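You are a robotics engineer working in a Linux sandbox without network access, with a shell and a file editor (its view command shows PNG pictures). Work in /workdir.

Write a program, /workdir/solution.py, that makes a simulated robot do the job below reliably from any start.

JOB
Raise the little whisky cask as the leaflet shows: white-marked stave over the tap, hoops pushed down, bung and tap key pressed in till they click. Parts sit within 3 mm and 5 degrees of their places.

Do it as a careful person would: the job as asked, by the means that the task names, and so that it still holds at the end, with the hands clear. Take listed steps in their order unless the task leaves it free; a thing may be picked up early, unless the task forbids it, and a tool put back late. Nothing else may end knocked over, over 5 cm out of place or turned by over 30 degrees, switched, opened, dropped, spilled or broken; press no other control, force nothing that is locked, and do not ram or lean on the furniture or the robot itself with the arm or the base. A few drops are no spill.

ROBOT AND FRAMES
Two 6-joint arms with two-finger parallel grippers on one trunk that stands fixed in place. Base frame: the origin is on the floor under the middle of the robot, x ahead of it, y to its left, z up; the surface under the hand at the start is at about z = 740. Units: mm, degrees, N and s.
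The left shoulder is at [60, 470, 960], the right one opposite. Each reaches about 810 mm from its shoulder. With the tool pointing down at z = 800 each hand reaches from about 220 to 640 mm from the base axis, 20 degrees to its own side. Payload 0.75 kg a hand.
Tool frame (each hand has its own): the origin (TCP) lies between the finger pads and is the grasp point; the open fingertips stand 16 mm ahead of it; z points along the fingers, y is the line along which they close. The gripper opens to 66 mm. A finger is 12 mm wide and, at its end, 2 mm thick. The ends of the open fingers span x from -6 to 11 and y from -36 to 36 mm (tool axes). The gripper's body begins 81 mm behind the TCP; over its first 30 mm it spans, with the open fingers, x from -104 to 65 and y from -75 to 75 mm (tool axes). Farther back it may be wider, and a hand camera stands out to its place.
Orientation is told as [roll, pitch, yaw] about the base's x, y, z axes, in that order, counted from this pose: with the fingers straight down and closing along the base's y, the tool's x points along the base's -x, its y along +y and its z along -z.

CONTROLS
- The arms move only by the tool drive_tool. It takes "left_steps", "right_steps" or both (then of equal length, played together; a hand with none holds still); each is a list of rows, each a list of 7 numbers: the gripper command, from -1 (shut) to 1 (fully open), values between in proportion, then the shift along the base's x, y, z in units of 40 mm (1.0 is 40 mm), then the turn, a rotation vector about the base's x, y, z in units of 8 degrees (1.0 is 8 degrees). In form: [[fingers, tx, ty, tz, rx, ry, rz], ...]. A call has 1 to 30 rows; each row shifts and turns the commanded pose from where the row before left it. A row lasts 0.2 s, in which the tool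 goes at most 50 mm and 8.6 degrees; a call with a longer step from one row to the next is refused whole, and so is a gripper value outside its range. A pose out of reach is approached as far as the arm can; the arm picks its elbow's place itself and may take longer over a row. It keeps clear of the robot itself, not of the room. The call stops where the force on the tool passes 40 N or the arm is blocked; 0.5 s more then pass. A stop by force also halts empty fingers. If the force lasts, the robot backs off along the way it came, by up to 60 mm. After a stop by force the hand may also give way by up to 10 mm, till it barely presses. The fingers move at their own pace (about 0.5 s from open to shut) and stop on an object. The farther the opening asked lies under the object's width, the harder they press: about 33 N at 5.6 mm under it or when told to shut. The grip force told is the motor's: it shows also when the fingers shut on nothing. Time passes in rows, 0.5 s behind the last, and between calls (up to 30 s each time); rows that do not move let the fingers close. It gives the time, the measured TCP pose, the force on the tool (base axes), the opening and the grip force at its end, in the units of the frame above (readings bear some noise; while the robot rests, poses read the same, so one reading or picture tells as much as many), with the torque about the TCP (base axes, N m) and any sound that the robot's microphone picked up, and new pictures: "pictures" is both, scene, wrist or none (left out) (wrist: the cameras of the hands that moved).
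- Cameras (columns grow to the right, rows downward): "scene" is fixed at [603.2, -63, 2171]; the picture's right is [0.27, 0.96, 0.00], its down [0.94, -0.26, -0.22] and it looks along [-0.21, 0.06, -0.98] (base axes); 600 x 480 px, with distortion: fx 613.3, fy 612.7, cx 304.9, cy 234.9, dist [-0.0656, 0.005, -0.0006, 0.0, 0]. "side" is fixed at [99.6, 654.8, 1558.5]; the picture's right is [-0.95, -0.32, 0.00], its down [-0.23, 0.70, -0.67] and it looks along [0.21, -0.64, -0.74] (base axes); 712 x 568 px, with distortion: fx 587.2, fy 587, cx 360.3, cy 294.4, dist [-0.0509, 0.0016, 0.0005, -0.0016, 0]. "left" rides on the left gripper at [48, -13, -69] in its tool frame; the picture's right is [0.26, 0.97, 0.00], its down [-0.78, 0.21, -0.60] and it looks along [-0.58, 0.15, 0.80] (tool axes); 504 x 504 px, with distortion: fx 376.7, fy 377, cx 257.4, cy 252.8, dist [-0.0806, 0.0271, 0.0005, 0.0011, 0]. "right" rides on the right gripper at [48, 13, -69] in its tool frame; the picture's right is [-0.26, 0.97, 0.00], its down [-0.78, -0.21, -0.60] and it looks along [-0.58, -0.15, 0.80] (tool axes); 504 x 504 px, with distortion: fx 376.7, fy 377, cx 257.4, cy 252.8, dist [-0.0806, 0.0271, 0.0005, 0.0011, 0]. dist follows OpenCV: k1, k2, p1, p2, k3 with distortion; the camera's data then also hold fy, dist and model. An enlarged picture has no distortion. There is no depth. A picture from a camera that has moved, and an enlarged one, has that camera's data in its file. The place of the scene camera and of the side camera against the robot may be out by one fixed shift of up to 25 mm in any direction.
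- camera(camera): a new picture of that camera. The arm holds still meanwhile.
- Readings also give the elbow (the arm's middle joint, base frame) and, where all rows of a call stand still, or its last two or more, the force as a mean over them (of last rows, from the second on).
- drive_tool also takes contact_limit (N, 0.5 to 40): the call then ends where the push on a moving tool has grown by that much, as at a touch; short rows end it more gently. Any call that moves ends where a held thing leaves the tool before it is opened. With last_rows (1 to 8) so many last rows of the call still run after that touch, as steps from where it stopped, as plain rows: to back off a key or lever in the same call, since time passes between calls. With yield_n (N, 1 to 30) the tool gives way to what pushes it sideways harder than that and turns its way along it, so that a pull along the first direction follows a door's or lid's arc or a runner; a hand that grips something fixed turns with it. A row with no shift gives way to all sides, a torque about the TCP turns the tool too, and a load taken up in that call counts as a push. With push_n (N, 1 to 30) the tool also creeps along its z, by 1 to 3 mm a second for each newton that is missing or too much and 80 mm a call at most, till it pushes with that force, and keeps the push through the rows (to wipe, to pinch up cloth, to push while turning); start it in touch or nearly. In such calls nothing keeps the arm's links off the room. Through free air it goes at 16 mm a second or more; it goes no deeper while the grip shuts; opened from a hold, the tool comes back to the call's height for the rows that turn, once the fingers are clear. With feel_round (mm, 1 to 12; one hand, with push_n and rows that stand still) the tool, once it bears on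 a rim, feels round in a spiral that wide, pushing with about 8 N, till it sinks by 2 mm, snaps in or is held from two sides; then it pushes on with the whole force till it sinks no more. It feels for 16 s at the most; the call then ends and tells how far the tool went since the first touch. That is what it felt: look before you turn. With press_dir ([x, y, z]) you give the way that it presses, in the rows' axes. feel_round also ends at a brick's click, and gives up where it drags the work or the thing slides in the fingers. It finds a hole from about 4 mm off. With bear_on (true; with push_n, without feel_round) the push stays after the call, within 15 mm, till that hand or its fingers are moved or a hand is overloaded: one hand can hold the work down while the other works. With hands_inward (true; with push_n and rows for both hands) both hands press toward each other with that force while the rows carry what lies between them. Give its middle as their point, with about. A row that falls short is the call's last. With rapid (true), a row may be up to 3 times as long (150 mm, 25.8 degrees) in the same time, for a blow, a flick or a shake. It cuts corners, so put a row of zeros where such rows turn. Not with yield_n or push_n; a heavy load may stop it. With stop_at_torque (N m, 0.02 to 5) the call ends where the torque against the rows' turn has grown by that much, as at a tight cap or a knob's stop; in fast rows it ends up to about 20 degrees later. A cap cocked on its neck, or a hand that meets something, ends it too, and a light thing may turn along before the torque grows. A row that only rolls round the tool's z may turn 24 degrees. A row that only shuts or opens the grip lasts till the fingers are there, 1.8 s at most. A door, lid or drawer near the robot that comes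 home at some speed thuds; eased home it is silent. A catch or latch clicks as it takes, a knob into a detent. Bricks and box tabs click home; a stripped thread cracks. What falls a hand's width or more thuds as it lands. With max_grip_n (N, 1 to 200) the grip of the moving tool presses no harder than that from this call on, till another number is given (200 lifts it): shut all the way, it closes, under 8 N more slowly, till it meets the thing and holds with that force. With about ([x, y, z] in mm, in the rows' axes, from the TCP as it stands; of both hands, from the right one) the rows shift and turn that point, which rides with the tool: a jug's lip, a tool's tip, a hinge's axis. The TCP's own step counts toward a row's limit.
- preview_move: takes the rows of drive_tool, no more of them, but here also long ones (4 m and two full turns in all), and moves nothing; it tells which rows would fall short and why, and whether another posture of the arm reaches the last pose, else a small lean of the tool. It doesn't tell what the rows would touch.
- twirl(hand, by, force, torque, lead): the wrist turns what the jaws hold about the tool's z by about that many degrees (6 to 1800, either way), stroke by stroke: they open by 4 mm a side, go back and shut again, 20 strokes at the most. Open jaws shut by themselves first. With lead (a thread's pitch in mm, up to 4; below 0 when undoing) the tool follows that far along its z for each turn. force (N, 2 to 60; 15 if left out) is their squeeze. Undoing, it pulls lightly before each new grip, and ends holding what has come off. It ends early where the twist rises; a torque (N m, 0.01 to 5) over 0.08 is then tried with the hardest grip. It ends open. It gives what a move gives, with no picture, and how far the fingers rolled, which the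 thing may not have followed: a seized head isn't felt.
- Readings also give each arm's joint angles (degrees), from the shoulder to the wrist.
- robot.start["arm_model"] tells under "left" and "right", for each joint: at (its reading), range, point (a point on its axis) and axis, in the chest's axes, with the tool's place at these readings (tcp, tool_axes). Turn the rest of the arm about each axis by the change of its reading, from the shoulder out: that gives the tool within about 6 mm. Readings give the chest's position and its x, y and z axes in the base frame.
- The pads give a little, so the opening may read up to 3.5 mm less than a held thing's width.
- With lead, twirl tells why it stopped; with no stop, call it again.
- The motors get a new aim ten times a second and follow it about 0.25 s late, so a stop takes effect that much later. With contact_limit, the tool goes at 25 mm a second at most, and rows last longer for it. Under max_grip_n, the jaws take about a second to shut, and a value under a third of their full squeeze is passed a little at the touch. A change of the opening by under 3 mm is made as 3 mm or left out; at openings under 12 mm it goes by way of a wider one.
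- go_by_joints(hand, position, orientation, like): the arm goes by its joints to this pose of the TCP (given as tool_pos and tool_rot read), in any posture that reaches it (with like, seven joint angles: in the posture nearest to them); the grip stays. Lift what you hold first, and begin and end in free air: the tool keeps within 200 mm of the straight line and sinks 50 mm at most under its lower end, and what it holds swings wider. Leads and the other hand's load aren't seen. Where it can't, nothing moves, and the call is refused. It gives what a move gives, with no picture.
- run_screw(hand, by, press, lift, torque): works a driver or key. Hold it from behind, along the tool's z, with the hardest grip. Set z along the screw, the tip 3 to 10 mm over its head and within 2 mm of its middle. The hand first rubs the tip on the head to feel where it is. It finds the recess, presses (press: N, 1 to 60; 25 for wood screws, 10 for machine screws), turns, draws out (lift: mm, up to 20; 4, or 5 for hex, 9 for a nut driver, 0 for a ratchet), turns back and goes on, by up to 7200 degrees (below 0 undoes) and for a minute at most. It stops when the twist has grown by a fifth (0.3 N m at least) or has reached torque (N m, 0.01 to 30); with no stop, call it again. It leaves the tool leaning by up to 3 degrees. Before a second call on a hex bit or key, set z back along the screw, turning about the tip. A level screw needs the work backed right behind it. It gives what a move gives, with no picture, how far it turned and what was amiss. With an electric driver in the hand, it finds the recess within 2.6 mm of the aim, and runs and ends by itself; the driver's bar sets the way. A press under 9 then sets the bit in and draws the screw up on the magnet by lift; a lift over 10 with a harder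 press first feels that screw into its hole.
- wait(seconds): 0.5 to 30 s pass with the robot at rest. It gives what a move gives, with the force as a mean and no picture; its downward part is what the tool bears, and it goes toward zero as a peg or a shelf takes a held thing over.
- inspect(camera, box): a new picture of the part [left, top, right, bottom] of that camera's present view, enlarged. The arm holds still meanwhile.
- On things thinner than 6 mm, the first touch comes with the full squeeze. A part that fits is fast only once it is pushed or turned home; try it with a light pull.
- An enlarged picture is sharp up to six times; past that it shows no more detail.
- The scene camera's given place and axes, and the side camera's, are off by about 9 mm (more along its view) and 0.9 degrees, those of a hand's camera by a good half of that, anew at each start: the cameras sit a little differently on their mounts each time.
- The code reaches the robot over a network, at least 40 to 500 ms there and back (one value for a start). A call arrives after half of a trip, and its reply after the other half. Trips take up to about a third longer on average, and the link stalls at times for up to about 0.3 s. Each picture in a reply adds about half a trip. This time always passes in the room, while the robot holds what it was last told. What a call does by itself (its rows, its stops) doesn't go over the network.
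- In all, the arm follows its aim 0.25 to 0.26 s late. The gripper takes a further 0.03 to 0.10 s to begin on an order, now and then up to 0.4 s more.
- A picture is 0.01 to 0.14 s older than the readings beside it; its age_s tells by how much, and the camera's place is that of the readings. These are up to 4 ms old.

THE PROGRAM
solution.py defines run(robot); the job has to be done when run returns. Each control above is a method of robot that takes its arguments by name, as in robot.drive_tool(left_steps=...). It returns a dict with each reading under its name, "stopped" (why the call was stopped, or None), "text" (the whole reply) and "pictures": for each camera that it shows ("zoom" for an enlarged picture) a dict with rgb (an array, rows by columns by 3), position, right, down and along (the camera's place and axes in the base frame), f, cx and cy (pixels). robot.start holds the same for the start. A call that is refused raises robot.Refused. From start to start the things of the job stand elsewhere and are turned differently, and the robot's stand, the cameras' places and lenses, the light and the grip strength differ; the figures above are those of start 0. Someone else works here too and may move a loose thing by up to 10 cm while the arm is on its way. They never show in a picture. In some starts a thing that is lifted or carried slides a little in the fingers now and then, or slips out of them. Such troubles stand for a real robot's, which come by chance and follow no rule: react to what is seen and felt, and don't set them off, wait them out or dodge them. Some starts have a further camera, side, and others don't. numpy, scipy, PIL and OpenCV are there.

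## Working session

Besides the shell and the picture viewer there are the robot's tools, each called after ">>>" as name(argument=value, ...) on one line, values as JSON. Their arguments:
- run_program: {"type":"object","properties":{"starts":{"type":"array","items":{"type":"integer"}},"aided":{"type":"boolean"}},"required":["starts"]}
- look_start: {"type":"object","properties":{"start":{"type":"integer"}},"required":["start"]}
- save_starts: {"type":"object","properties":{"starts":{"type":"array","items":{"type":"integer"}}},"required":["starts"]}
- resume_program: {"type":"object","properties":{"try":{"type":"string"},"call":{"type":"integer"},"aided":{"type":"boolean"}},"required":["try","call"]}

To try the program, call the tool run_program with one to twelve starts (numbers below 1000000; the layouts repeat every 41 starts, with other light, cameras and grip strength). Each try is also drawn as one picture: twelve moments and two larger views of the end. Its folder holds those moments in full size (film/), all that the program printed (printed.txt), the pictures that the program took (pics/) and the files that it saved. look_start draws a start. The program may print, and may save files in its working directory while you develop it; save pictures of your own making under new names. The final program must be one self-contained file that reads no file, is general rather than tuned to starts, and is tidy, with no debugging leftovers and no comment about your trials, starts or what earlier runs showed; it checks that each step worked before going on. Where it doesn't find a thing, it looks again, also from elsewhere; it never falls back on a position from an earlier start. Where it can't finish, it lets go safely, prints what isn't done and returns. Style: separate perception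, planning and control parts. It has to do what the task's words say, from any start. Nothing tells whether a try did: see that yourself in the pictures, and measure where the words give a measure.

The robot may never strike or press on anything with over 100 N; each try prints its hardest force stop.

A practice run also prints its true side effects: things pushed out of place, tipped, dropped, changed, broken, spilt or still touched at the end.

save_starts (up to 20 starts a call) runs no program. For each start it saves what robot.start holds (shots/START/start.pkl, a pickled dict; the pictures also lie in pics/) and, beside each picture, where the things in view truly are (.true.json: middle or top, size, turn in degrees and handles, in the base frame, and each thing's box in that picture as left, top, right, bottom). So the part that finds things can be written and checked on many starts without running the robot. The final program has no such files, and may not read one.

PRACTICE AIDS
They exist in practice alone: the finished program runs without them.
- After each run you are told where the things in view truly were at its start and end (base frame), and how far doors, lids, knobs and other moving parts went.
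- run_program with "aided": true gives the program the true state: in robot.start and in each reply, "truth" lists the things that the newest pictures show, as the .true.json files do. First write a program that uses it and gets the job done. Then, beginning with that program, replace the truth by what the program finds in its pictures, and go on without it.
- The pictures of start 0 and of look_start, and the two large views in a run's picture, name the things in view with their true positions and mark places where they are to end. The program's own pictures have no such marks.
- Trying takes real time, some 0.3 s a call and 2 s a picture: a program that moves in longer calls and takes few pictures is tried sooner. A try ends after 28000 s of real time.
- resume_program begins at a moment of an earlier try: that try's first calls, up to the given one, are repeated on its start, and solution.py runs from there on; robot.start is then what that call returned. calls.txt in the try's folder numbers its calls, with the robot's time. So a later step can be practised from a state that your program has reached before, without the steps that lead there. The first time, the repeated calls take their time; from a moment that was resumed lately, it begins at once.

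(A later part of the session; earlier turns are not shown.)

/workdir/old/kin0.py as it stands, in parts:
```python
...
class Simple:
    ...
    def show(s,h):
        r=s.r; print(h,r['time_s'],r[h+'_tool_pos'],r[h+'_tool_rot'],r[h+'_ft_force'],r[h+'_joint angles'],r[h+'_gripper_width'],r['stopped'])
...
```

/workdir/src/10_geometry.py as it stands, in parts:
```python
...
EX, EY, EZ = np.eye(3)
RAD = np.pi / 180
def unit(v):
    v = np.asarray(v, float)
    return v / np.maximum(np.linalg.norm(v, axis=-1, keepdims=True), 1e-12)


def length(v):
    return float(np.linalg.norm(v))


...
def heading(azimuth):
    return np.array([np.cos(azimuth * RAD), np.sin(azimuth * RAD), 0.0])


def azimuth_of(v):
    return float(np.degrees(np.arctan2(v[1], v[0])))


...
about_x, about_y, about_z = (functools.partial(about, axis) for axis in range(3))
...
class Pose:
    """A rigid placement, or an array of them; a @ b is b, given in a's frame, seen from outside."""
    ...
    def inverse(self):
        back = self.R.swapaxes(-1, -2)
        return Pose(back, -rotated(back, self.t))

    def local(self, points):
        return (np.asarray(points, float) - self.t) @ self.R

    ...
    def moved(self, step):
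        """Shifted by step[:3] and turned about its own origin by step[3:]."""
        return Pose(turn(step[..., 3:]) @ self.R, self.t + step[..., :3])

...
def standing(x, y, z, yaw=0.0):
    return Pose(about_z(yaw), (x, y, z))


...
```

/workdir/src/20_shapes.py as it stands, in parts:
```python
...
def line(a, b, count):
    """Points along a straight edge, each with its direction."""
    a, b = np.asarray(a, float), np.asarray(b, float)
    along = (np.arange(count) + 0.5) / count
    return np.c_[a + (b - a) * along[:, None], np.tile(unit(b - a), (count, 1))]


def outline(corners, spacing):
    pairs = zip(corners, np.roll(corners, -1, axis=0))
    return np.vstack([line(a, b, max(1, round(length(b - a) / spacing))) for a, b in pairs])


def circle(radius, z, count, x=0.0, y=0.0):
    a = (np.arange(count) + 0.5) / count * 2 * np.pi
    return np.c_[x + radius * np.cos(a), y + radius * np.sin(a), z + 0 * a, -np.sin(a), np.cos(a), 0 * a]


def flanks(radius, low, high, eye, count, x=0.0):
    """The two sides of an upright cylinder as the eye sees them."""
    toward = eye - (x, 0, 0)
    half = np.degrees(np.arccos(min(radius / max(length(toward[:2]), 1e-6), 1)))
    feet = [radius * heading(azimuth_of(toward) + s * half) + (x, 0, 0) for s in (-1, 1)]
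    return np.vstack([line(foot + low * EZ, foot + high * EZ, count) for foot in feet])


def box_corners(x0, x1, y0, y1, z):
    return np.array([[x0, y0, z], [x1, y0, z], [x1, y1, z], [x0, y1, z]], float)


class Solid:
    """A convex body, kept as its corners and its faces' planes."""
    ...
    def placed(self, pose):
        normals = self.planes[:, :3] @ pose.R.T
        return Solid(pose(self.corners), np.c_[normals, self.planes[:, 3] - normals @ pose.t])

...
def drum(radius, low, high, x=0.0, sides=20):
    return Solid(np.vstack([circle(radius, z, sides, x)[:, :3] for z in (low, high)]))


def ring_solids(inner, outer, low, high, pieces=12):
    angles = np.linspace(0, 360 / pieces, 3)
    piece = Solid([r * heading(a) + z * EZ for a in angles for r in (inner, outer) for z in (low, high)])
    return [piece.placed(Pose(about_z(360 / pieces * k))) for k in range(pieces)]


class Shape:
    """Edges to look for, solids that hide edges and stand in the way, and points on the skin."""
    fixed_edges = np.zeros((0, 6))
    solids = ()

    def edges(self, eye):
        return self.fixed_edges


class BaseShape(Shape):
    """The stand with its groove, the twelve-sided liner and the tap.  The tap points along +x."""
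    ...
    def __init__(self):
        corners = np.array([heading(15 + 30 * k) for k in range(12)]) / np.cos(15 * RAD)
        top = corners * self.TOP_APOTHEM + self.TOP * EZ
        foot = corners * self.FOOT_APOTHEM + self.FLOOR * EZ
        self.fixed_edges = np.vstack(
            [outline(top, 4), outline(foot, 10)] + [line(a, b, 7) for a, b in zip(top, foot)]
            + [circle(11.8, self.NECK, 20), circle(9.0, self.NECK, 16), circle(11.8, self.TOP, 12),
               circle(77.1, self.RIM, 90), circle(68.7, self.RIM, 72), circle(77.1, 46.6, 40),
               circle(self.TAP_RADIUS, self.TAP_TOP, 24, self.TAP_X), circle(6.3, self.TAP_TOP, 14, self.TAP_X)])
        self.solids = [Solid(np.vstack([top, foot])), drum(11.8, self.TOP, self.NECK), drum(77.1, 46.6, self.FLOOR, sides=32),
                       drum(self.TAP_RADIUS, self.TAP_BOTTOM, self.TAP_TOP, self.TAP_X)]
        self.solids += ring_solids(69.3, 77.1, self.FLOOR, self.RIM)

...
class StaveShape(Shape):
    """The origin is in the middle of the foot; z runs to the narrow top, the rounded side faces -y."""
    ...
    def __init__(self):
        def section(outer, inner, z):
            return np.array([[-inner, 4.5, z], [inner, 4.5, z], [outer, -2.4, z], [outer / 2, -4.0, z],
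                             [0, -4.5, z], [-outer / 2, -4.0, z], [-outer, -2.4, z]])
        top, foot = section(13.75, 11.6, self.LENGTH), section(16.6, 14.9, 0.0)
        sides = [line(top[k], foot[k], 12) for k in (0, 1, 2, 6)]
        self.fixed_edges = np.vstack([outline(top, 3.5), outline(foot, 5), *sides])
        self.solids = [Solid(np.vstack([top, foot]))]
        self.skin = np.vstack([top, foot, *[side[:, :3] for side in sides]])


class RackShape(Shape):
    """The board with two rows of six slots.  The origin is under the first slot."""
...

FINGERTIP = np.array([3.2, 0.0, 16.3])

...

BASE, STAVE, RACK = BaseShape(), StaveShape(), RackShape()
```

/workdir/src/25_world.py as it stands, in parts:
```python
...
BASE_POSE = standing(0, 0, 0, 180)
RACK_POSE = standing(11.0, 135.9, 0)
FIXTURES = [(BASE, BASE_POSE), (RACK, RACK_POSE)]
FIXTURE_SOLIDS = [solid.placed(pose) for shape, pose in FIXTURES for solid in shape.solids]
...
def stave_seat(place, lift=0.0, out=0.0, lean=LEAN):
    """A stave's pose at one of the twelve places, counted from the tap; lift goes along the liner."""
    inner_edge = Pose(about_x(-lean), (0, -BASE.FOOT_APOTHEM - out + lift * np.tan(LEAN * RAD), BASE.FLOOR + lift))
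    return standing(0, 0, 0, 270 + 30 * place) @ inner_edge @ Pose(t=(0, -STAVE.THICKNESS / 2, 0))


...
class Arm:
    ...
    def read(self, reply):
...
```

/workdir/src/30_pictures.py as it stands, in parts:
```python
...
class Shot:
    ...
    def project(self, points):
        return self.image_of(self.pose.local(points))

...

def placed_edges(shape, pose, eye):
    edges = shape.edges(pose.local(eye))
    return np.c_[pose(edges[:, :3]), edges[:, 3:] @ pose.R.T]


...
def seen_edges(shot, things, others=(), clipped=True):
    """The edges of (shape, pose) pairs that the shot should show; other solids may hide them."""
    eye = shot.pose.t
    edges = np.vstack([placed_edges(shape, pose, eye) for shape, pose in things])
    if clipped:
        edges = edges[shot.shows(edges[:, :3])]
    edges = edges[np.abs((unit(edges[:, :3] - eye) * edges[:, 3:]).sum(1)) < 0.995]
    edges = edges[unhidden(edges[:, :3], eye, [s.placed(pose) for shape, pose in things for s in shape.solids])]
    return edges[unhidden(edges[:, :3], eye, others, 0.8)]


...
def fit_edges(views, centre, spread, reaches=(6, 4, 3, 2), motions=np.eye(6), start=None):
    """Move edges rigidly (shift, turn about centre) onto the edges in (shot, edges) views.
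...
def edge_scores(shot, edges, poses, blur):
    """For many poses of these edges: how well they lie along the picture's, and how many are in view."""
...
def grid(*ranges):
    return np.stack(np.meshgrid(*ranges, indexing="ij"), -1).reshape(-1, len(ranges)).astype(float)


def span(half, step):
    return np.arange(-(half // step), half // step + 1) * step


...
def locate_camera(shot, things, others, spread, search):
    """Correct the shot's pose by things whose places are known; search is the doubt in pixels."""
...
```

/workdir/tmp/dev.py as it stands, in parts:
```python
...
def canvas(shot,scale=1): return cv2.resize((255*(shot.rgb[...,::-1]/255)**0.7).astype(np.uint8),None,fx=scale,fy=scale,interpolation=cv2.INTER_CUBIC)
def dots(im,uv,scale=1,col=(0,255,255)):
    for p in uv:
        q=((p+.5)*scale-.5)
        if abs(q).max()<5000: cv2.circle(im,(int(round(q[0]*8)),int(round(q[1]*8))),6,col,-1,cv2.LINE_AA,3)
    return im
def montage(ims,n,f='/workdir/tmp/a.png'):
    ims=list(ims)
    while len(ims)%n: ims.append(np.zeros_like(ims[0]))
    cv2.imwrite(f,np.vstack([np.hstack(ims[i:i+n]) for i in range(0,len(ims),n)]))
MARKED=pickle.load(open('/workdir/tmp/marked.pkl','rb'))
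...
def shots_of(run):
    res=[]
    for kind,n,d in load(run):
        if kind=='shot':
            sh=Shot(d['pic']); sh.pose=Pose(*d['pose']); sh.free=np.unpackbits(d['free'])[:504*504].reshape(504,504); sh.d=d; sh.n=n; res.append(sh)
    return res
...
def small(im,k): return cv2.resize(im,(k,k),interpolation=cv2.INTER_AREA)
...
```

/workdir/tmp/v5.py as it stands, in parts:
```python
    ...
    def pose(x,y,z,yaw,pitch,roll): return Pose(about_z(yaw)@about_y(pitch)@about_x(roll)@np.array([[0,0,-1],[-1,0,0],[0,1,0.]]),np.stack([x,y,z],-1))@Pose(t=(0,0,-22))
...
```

```bash
cd /workdir; cat > tmp/u2.py <<'E'
exec(open('/workdir/tmp/dev.py').read())
ims=[]
for s,ns in ((0,(203,318)),(32,(205,378)),(7,(343,355)),(21,(158,452))):
    for sh in shots_of(f'014_start{s}'):
        if sh.n in ns:
            im=canvas(sh); im[sh.free==0,2]+=40; th=[(STAVE,Pose(*p)) for n,p,_ in sh.d['things'] if length(p[1][:2])<90]
            ims.append(small(dots(im,sh.project(seen_edges(sh,th,FIXTURE_SOLIDS)[:,:3])),380)); print(sh.d['ok'],end=' ')
montage(ims,4)
E
timeout 500 python3 tmp/u2.py
```

```text
True True False False False False False False 
```

View /workdir/tmp/a.png

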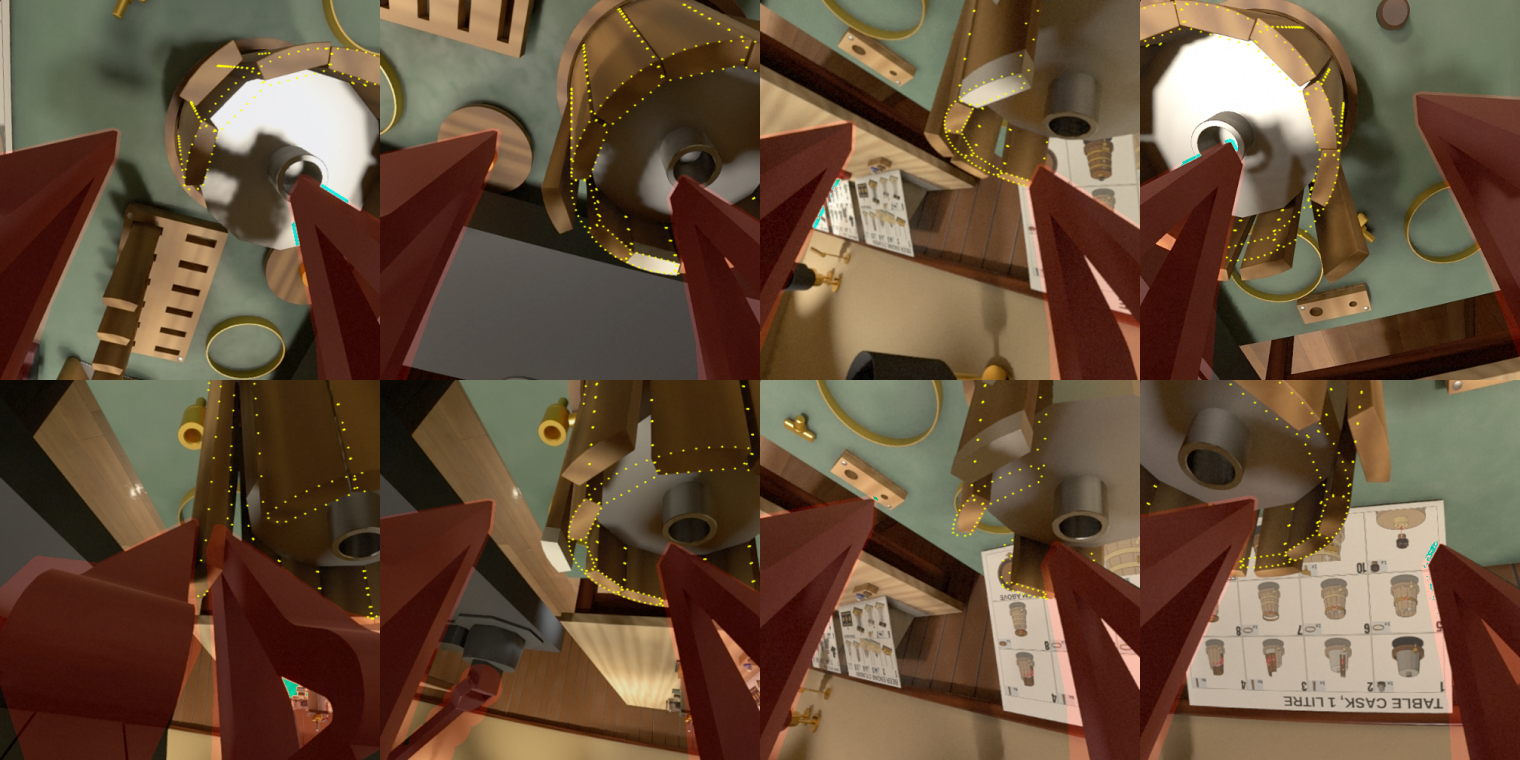

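```bash
cd /workdir; python3 - <<'E'
p='/workdir/src/20_shapes.py'; s=open(p).read()
s=s.replace('''def ring_solids(inner, outer, low, high, pieces=12):
    angles = np.linspace(0, 360 / pieces, 3)
    piece = Solid([r * heading(a) + z * EZ for a in angles for r in (inner, outer) for z in (low, high)])
''','''def ring_solids(section, pieces):
    piece = Solid([r * heading(a) + z * EZ for a in np.linspace(0, 360 / pieces, 3) for r, z in section])
''')
s=s.replace("ring_solids(69.3, 77.1, self.FLOOR, self.RIM)","ring_solids(list(itertools.product((69.3, 77.1), (self.FLOOR, self.RIM))), 12)")
s=s.replace('''    """Edges to look for, solids that hide edges and stand in the way, and points on the skin."""
    fixed_edges = np.zeros((0, 6))
    solids = ()
''','''    """Edges to look for, solids that hide edges and stand in the way, and points on the skin.

    A loose thing also has its rests: the poses in which it lies on the table, each with a
    sketch of the edges that show from anywhere above.  It looks the same after a turn by period.
    """
    fixed_edges = np.zeros((0, 6))
    solids, rests, period = (), (), 360
''')
s=s.replace('''        self.skin = np.vstack([top, foot, *[side[:, :3] for side in sides]])
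''','''        self.skin = np.vstack([top, foot, *[side[:, :3] for side in sides]])
        sketch = outline(np.array([top[2], foot[2], foot[6], top[6]]), 7)
        self.rests = [(Pose(about_x(roll), (0, 0, 4.5)), sketch) for roll in (-90, 90)]
''')
s=s.replace('''FINGERTIP = np''','''class HolderShape(Shape):
    """The block with a hole for the bung and one for the key."""
    TOP, BUNG_X, KEY_X = 17.2, -28.0, 28.0

    def __init__(self):
        top = box_corners(-51.8, 51.8, -20.9, 20.9, self.TOP)
        self.fixed_edges = np.vstack([outline(top, 6), circle(9.9, self.TOP, 10, self.BUNG_X), circle(5.8, self.TOP, 6, self.KEY_X)])
        self.solids = [Solid(np.vstack([top, top * (1, 1, 0)]))]


class HoopShape(Shape):
    """A slightly tapered band; the origin is in the middle of its wide, lower edge."""
    HEIGHT, WALL, period = 14.0, 1.7, 15

    def __init__(self, radius):
        self.radius, self.top_radius = radius, radius - 1.2
        section = [(r + side * self.WALL / 2, z) for r, z in ((self.top_radius, self.HEIGHT), (radius, 0)) for side in (-1, 1)]
        self.fixed_edges = np.vstack([circle(r, z, 60) for r, z in section])
        self.solids = ring_solids([(r + 0.4 * (r < radius - z / 12), z) for r, z in section], 24)
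        self.skin = self.fixed_edges[::3, :3]
        self.rests = [(Pose(), np.vstack([circle(self.top_radius, self.HEIGHT, 36), circle(radius, 0, 24)]))]


class LidShape(Shape):
    """A disc on a spigot, with a brass collar round the bung's hole."""
    RADIUS, UNDERSIDE, FACE, COLLAR, TOP, period = 55.8, 8.4, 18.2, 15.8, 34.0, 15

    def __init__(self):
        above = np.vstack([circle(self.RADIUS, self.FACE, 60), circle(self.COLLAR, self.TOP, 24), circle(9.3, self.TOP, 16)])
        self.fixed_edges = np.vstack([above, circle(self.RADIUS, self.UNDERSIDE, 30), circle(self.COLLAR, self.FACE, 24)])
        self.solids = [drum(43, 0, self.UNDERSIDE), drum(self.RADIUS, self.UNDERSIDE, self.FACE, sides=36), drum(self.COLLAR, self.FACE, self.TOP)]
        self.skin = np.vstack([solid.corners[::2] for solid in self.solids[:2]])
        self.rests = [(Pose(), above[::2])]

    def edges(self, eye):
        return np.vstack([self.fixed_edges, flanks(self.COLLAR, self.FACE, self.TOP, eye, 4)])


class BungShape(Shape):
    """A cork shank under a dark, bevelled head; the origin is at the shank's tip."""
    SHANK, BEVEL, TOP, RADIUS, period = 15.2, 28.0, 31.0, 14.0, 15

    def __init__(self):
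        head = np.vstack([circle(self.RADIUS, self.SHANK, 28), circle(self.RADIUS, self.BEVEL, 28), circle(11, self.TOP, 24)])
        self.fixed_edges = np.vstack([head, circle(9, 2.5, 14)])
        self.solids = [Solid(head[::2, :3]), drum(9, 2.5, self.SHANK)]
        self.skin = np.vstack([head[::4, :3], circle(8, 0, 8)[:, :3]])
        profile = np.array([(side * r, 0, z) for side in (-1, 1) for r, z in ((9, 1), (9, 15), (14, 15), (14, 30))[::side]], float)
        self.rests = [(Pose(), head[28::2]), (Pose(about_x(90), (0, 0, self.RADIUS)), outline(profile, 4))]

    def edges(self, eye):
        return np.vstack([self.fixed_edges, flanks(self.RADIUS, self.SHANK, self.BEVEL, eye, 5), flanks(9, 2.5, self.SHANK, eye, 5)])


class KeyShape(Shape):
    """Shank, flange and paddle, along z from the shank's tip; the paddle's width lies along x."""
    SHANK, FLANGE, TOP, WIDTH, THICKNESS, ROUNDING, period = 18.0, 23.0, 39.5, 37.2, 6.6, 2.0, 180

    def __init__(self):
        self.middle = (self.FLANGE + self.TOP) / 2 * EZ
        self.half = np.array([self.WIDTH, self.THICKNESS, self.TOP - self.FLANGE]) / 2
        self.fixed_edges = np.vstack([circle(4.0, 0, 14), circle(7.3, self.SHANK, 20), circle(7.3, self.FLANGE, 14)])
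        paddle = self.middle + (self.half - 0.5) * np.array(list(itertools.product((-1, 1), repeat=3)))
        self.solids = [drum(4.9, 1, self.SHANK, sides=12), drum(7.3, self.SHANK, self.FLANGE, sides=14), Solid(paddle)]
        self.skin = np.vstack([paddle, circle(5, 0, 6)[:, :3], circle(7.3, 20, 6)[:, :3]])
        steps = ((5, 0), (5, self.FLANGE - 3), (9, self.FLANGE), (self.half[0], self.FLANGE), (self.half[0], self.TOP))
        sketch = outline(np.array([(side * r, 0, z) for side in (-1, 1) for r, z in steps[::side]]), 4)
        self.rests = [(Pose(about_x(103), (0, 0, 12.5)), sketch)]

    def edges(self, eye):
        """Of the paddle's rounded edges, only those on its outline show."""
        edges = [self.fixed_edges, flanks(4.9, 1.5, self.SHANK, eye, 7), flanks(7.3, self.SHANK, self.FLANGE, eye, 2)]
        for axis, signs in itertools.product(range(3), itertools.product((-1, 1), repeat=2)):
            along, corner = np.eye(3)[axis] * (self.half - self.ROUNDING), np.insert(signs, axis, 0)
            middle = self.middle + corner * (self.half - self.ROUNDING)
            out = unit(np.cross(along, eye - middle))
            out *= np.sign(out @ corner)
            if (out * corner >= 0).all():
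                edges.append(line(middle - along, middle + along, round(length(along) / 1.3)) + np.r_[self.ROUNDING * out, 0, 0, 0])
        return np.vstack(edges)


FINGERTIP = np''',1)
s=s.replace("BASE, STAVE, RACK = BaseShape(), StaveShape(), RackShape()","""BASE, RACK, HOLDER = BaseShape(), RackShape(), HolderShape()
STAVE, LID, BUNG, KEY = StaveShape(), LidShape(), BungShape(), KeyShape()
HOOPS = [HoopShape(radius) for radius in (64.0, 60.45, 57.05)]""")
open(p,'w').write(s)
p='/workdir/src/25_world.py'; s=open(p).read()
s=s.replace('''FIXTURES = [(BASE, BASE_POSE), (RACK, RACK_POSE)]''','''HOLDER_POSE = standing(-15.6, -305.6, 0)
FIXTURES = [(BASE, BASE_POSE), (RACK, RACK_POSE), (HOLDER, HOLDER_POSE)]''')
open(p,'w').write(s)
E
cat > src/40_things.py <<'E'


# ======================================================================================
# Perception: where the loose things are
# ======================================================================================

class Sighting:
    """A pose read from pictures, and the share of the edges expected there that were found."""

    def __init__(self, pose, support=0.0, count=0):
        self.pose, self.support, self.count = pose, support, count
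        self.merit = (support - 0.3) * np.sqrt(count)
        self.good = support > 0.55 and self.merit > 1.7


def shifts(*directions):
    return np.array([np.r_[direction, 0, 0, 0] for direction in directions], float)


def swing(axis, pivot=(0, 0, 0)):
    """A turn about an axis through a pivot, as a motion about the origin."""
    return np.r_[np.cross(pivot, axis) * RAD, axis][None]


def match(shots, shape, guess, others, motions, spread, trials=()):
    """Fit a shape near a guess.  Motions are in its own frame; trials are mixes of them to start from."""
    motions = np.c_[motions[:, :3] @ guess.R.T, motions[:, 3:] @ guess.R.T]
    step = np.zeros(len(motions))
    if len(trials):
        trials, scores = np.pad(trials, ((0, 0), (0, len(motions) - trials.shape[1]))), np.zeros(len(trials))
        for shot in shots:
            edges = seen_edges(shot, [(shape, guess)], others, clipped=False)
            if len(edges):
                own = np.c_[guess.local(edges[:, :3]), edges[:, 3:] @ guess.R][::1 + len(edges) // 90]
                scores += edge_scores(shot, own, guess.moved(trials @ motions), 2.0)[0]
        step = trials[np.argmax(scores - 0.01 * np.abs(scores).max() * np.linalg.norm(trials / spread, axis=1))]
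    for reaches in ((5, 4), (3, 2)):
        views = [(shot, seen_edges(shot, [(shape, guess.moved(step @ motions))], others)) for shot in shots]
        fit = fit_edges(views, guess.t, spread, reaches, motions, step)
        step = fit.step
    return Sighting(guess.moved(step @ motions), fit.support, fit.count)


def best_of(sightings):
    return max(sightings, key=lambda sighting: sighting.merit, default=Sighting(None))


IN_GROOVE = np.vstack([shifts(EX), swing(EX), shifts(EZ, EY), swing(EZ), swing(EY)])


def stave_in_groove(shots, place, others):
    """A stave at its place may lean on the liner as it should, stand upright, lean out, or sit too high."""
    spread, trials = (3, 0.6, 0.5, 0.6, 2, 0.2), grid(span(4, 1), span(1, 0.33))
    seated = match(shots, STAVE, stave_seat(place), others, IN_GROOVE, spread, grid(span(4, 1)))
    if seated.support > 0.72 and seated.good:
        return seated
    guesses = [stave_seat(place, 0, 0.5, lean) for lean in (2.5, 0, -3.5, -7)] + [stave_seat(place, lift) for lift in (5, 10, 20)]
    other = best_of(match(shots, STAVE, guess, others, IN_GROOVE, spread, trials) for guess in guesses)
    return other if other.support > seated.support + 0.12 and other.merit > seated.merit else seated
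E
cat > tmp/u3.py <<'E'
exec(open('/workdir/tmp/dev.py').read())
R=[]; t0=time.time()
for s in (0,32,21,7):
    S=shots_of(f'014_start{s}'); off=np.r_[MARKED[s]-(11,135.9),740]; prev=66
    H=[match([sh],HOLDER,HOLDER_POSE,FIXTURE_SOLIDS[:-1],np.eye(6)[[0,1,5]],(5,5,3),grid(span(8,1),span(8,1))) for sh in S[:14]]; print('holder',[(h.pose.t[:2].round(1).tolist()) for h in H if h.good][:4])
    for sh in S:
        tool=Pose(*sh.d['tool']); near=length(tool.t[:2])<100 and tool.t[2]<260
        if not near or sh.d['width']<60: continue
        at=round((azimuth_of(tool.t+22*tool.R[:,2])-180)/30)%12; true={}
        for t in sh.d['truth']:
            c=np.array(t['centre'])-off
            if 'stave' in t['name'] and length(c[:2])<90: k=round((azimuth_of(c)-180)/30)%12; true[k]=stave_seat(k).local(c)-(0,0,70)
        for k,l in true.items():
            others=FIXTURE_SOLIDS+[STAVE.solids[0].placed(stave_seat(j)) for j in true if j!=k]
            g=stave_in_groove([sh],k,others); e=stave_seat(k).local(g.pose((0,0,70)))-(0,0,70)
            R.append((s,sh.n,k,min((k-at)%12,(at-k)%12),g.good,g.support,g.count,*l,*e))
R=np.array(R,float); print(time.time()-t0,len(R))
for d in (0,1,2,3):
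    m=np.minimum(R[:,3],3)==d; g=m&(R[:,4]>0); E=R[g,10:]-R[g,7:10]; bad=np.abs(E).max(1)>2
    print('dist',d,m.sum(),'good',g.sum(),'bad',bad.sum(),'sd',E[~bad].std(0),'support',np.percentile(R[m,5],[10,50,90]),'count',np.percentile(R[m,6],[10,50,90]),'out of seat',(m&(R[:,8]<-3)).sum(),(g&(R[:,8]<-3)).sum()); print(R[g][bad][:6])
E
timeout 580 python3 tmp/u3.py
```

```text
holder [[-15.7, -305.6], [-14.6, -305.6], [-14.7, -305.5], [-15.6, -305.6]]
holder [[-15.7, -304.6], [-15.6, -305.6], [-15.6, -304.6], [-15.6, -305.6]]
holder [[-15.6, -305.6], [-15.6, -305.5], [-15.6, -304.8], [-16.6, -304.8]]
holder [[-15.5, -304.5], [-14.6, -304.5], [-14.6, -304.5], [-15.7, -305.5]]
13.401713609695435 402
dist 0 72 good 67 bad 7 sd [0.86 0.59 0.06] support [0.66 0.86 0.98] count [17.1 29.  36.9] out of seat 0 0
[[ 32.   378.     6.     0.     1.     1.    29.     3.9    0.41  -0.29   1.26   0.02  -0.02]
 [ 21.    65.     2.     0.     1.     0.74  27.     1.17  -0.61  -0.38  -1.28   0.13  -0.12]
 [ 21.   114.     1.     0.     1.     1.    21.     3.93   0.02  -0.33   1.74   0.23   0.1 ]
 [ 21.   140.     4.     0.     1.     0.76  41.     4.66  -0.51  -0.37   1.89  -0.2    0.01]
 [ 21.   161.     1.     0.     1.     0.7   33.    -1.9   -0.07  -0.33  -0.74  -2.24  -0.27]
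 [ 21.   210.     2.     0.     1.     0.71  34.     2.03  -0.11  -0.34   1.     0.42   4.94]]
dist 1 64 good 40 bad 6 sd [0.99 0.58 0.08] support [0.51 0.8  1.  ] count [16. 22. 32.] out of seat 21 11
[[  0.   273.     0.     1.     1.     0.96  23.     1.1    0.41  -0.29   1.71  -0.01   5.1 ]
 [ 32.    66.     0.     1.     1.     0.8   25.    -0.9    0.41  -0.29  -1.34   0.5   10.  ]
 [ 32.   112.     0.     1.     1.     0.73  22.     0.1    0.41  -0.29  -0.98   0.38   4.98]
 [ 21.   181.     4.     1.     1.     1.    16.     4.66  -0.51  -0.37   2.     0.06   0.03]
 [ 21.   350.    10.     1.     1.     0.91  23.     2.53  -0.21  -0.35   1.88  -2.21  -0.25]
 [  7.   152.     5.     1.     1.     0.95  20.     4.13   0.06  -0.32   1.51   0.07   0.07]]
dist 2 66 good 41 bad 6 sd [0.82 0.54 0.09] support [0.44 0.77 1.  ] count [10.5 19.5 32.5] out of seat 16 10
[[  0.   296.     0.     2.     1.     0.84  25.     1.1    0.41  -0.29  -2.26   1.31   9.87]
 [ 32.   205.     3.     2.     1.     0.77  22.     2.    -5.67  -0.82  -3.28  -1.03   5.17]
 [ 32.   276.     0.     2.     1.     0.87  23.     0.1   -0.59  -0.38  -0.98  -0.1    5.02]
 [ 32.   351.     9.     2.     1.     0.89   9.     2.    -1.48  -0.46  -0.61  -0.02   0.  ]
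 [ 32.   378.     8.     2.     1.     0.69  29.     2.93  -1.66  -0.47   0.19  -0.48   4.97]
 [ 21.   214.     4.     2.     1.     0.83  18.     4.66  -0.51  -0.37   1.12  -0.03   0.02]]
dist 3 200 good 33 bad 11 sd [0.9  0.74 0.1 ] support [0.  0.  0.9] count [ 0.   0.  16.1] out of seat 50 8
[[  0.   203.     3.     3.     1.     0.85  13.     1.    -0.69  -0.39   1.16  -0.01   5.01]
 [  0.   318.     0.     3.     1.     1.    24.     1.1    0.41  -0.29  -0.82   1.24   4.83]
 [ 32.   112.     4.     5.     1.     1.     6.     0.7    0.62  -0.27   0.76  -0.01   5.02]
 [ 32.   154.     4.     4.     1.     0.89   9.     0.7    0.62  -0.27   0.12  -0.09  10.04]
 [ 32.   299.     0.     3.     1.     0.91  11.     0.1   -0.59  -0.38  -1.38   1.36   9.92]
 [ 21.   214.     5.     3.     1.     0.86  14.     4.13   0.06  -0.32   0.52   0.07  -0.01]]
```

```bash
cd /workdir; python3 - <<'E'
p='/workdir/src/40_things.py'; s=open(p).read()
s=s.replace('''                own = np.c_[guess.local(edges[:, :3]), edges[:, 3:] @ guess.R][::1 + len(edges) // 90]
''','''                own = moved_edges(guess.inverse(), edges[::1 + len(edges) // 90])
''')
s=s.replace('''        views = [(shot, seen_edges(shot, [(shape, guess.moved(step @ motions))], others)) for shot in shots]
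''','''        pose = guess.moved(step @ motions)
        views = [(shot, moved_edges(guess @ pose.inverse(), seen_edges(shot, [(shape, pose)], others))) for shot in shots]
''')
open(p,'w').write(s)
p='/workdir/src/30_pictures.py'; s=open(p).read()
s=s.replace('''def placed_edges(shape, pose, eye):
    edges = shape.edges(pose.local(eye))
''','''def moved_edges(pose, edges):
''').replace("placed_edges(shape, pose, eye) for","moved_edges(pose, shape.edges(pose.local(eye))) for")
open(p,'w').write(s)
E
cat > tmp/c5.py <<'E'
exec(open('/workdir/tmp/dev.py').read())
# how far off is the calibrated camera in the close views?
ims=[]
for s in (32,21,7,0):
    out=[]
    for sh in shots_of(f'014_start{s}'):
        tool=Pose(*sh.d['tool']); near=length(tool.t[:2])<100 and tool.t[2]<260
        if not near or sh.d['width']<60: continue
        sh.pose=told=Pose(*sh.d['told']); th=sh.d['things']
        fit=locate_camera(sh,FIXTURES+[(STAVE,Pose(*p)) for n,p,u in th if u],[STAVE.solids[0].placed(Pose(*p)) for n,p,u in th if not u],[2]*3+[.5]*3,14)
        e=(sh.pose@told.inverse()@tool).t-tool.t; out.append(f"{sh.n}{sh.d['hand'][0]}{'+' if sh.d['ok'] else '-'} {e.round(1)}({fit.support:.2f},{fit.count})".replace('  ',' '))
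        if (s,sh.n) in ((32,378),(21,140),(7,152),(21,114)): sh.pose=told; ims.append(small(dots(canvas(sh),sh.project(seen_edges(sh,FIXTURES)[:,:3])),400))
    print(s,*out)
montage(ims,4)
E
timeout 580 python3 tmp/c5.py
```

```text
32 42r- [ 0.2 0.3 -0.2](0.96,182) 66l+ [ 0.7 -0.5 0.2](0.93,255) 69r+ [0.1 0.1 0.2](0.91,721) 91r+ [ 0.3 -0. -0.2](0.89,208) 112l+ [ 0.1 -0.5 0.2](0.90,278) 115r+ [-0.2 -0.1 -0.1](0.89,643) 132r- [ 0.5 -0.2 -0.1](0.91,119) 154l+ [-0.3 -0.2 0.4](0.93,298) 158r+ [ 0.3 0.1 -0. ](0.93,262) 178r- [-0.3 0. -0.8](0.87,69) 205l- [-0.2 0.1 -0.4](0.92,126) 229r- [-0.1 0.1 -0.7](0.86,118) 253l+ [ 0.5 -0.5 0.3](0.90,233) 276r+ [-0.1 0.2 -0.2](0.95,308) 299r+ [0.1 0.2 0.1](0.95,223) 325r+ [ 0.  0.3 -0. ](0.95,228) 351r+ [0. 0.2 0.4](0.91,163) 378r- [0.2 0.2 0.2](0.95,147)
21 45l+ [-0.3 -0.2 -1.1](0.90,235) 65l- [ 0.4 -1.4 0.2](0.89,75) 68r- [-0.3 0.6 0.2](0.84,121) 92r+ [-0.1 -0.2 -0.4](0.86,264) 114l- [-0.6 -1.5 0.1](0.93,141) 117r- [ 0.4 0.5 -0.1](0.92,135) 140r- [ 0.1 0.2 -0.1](0.89,57) 158l- [-0.8 -1.7 0.1](0.92,133) 161r- [ 0.4 0.4 -0. ](0.81,130) 181r- [ 0.1 0.4 -0.1](0.88,72) 210l- [-0.3 0.1 -0.6](0.71,174) 214r- [ 0.1 0.6 -0.5](0.91,117) 234r+ [ 0.3 -0. -0.1](0.81,354) 258l+ [-0.6 -0.7 -0.6](0.93,219) 277l- [-0. -1.5 -0.2](0.90,105) 280r+ [ 0.5 0. -0.2](0.80,138) 303r+ [-0.1 0.2 0.1](0.87,332) 324l- [-0.2 -1.4 -0.2](0.89,109) 327r+ [ 0.5 -0.2 0.1](0.83,145) 350r+ [-0.4 0.4 0.2](0.90,136) 377l- [ 0.3 -1.2 0.2](0.89,57) 402l- [-0.3 -1.5 -0.1](0.92,106) 429l- [-0.2 -0.7 0.8](0.79,52) 452l- [-0.1 -1.  0.2](0.82,65)
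7 50l+ [ 0.6 -0.5 -0.1](0.90,319) 74l- [ 0.1 -0.1 -0. ](0.93,148) 78r- [-0.6 0.4 0.1](0.82,121) 102r+ [ 0.2 0. -0.1](0.78,180) 129l- [ 0.1 -0.1 -0. ](0.87,128) 133r- [-0.2 0.4 0.2](0.77,115) 152r- [-0.  0.2 -0.1](0.77,77) 176l+ [ 0.2 -0.3 -0.2](0.81,158) 199l- [-0.2 -0.3 -0.7](0.76,111) 224l- [-0.3 -0.2 -0.2](0.87,112) 246l+ [ 0.1 -0.2 -0.1](0.91,303) 268l+ [ 0. -0.2 0.1](0.88,306) 293l+ [-0. -0.3 -0.2](0.90,270) 317l+ [-0.4 -0.5 -0.2](0.92,142) 334l+ [ 0. -0.2 -0.3](0.91,214) 355l- [-0.  0.1 -0.4](0.81,108)
0 40l+ [-0.1 -0.  0.1](0.92,242) 62l+ [-0.4 -0.2 -0. ](0.88,147) 66r- [ 0.3 0.3 -0.2](0.88,170) 86r- [ 0.2 0.1 -0.5](0.93,83) 108l+ [ 0.2 -0.4 -0. ](0.93,293) 134l- [ 0.5 -0.4 0. ](0.89,138) 160l- [ 0.4 -0.4 0.3](0.80,60) 180l- [-0.3 -0.2 -0.2](0.88,130) 203l+ [ 0.2 -0.5 -0.1](0.88,429) 224l- [ 0.1 -0. -0.2](0.82,74) 245l+ [-0.2 -0.1 -0.1](0.92,192) 273l+ [ 0.1 -0.5 0.4](0.91,384) 296l- [ 0.6 -0.2 -0. ](0.89,115) 318l+ [ 0.2 -0.5 -0. ](0.92,146)
```

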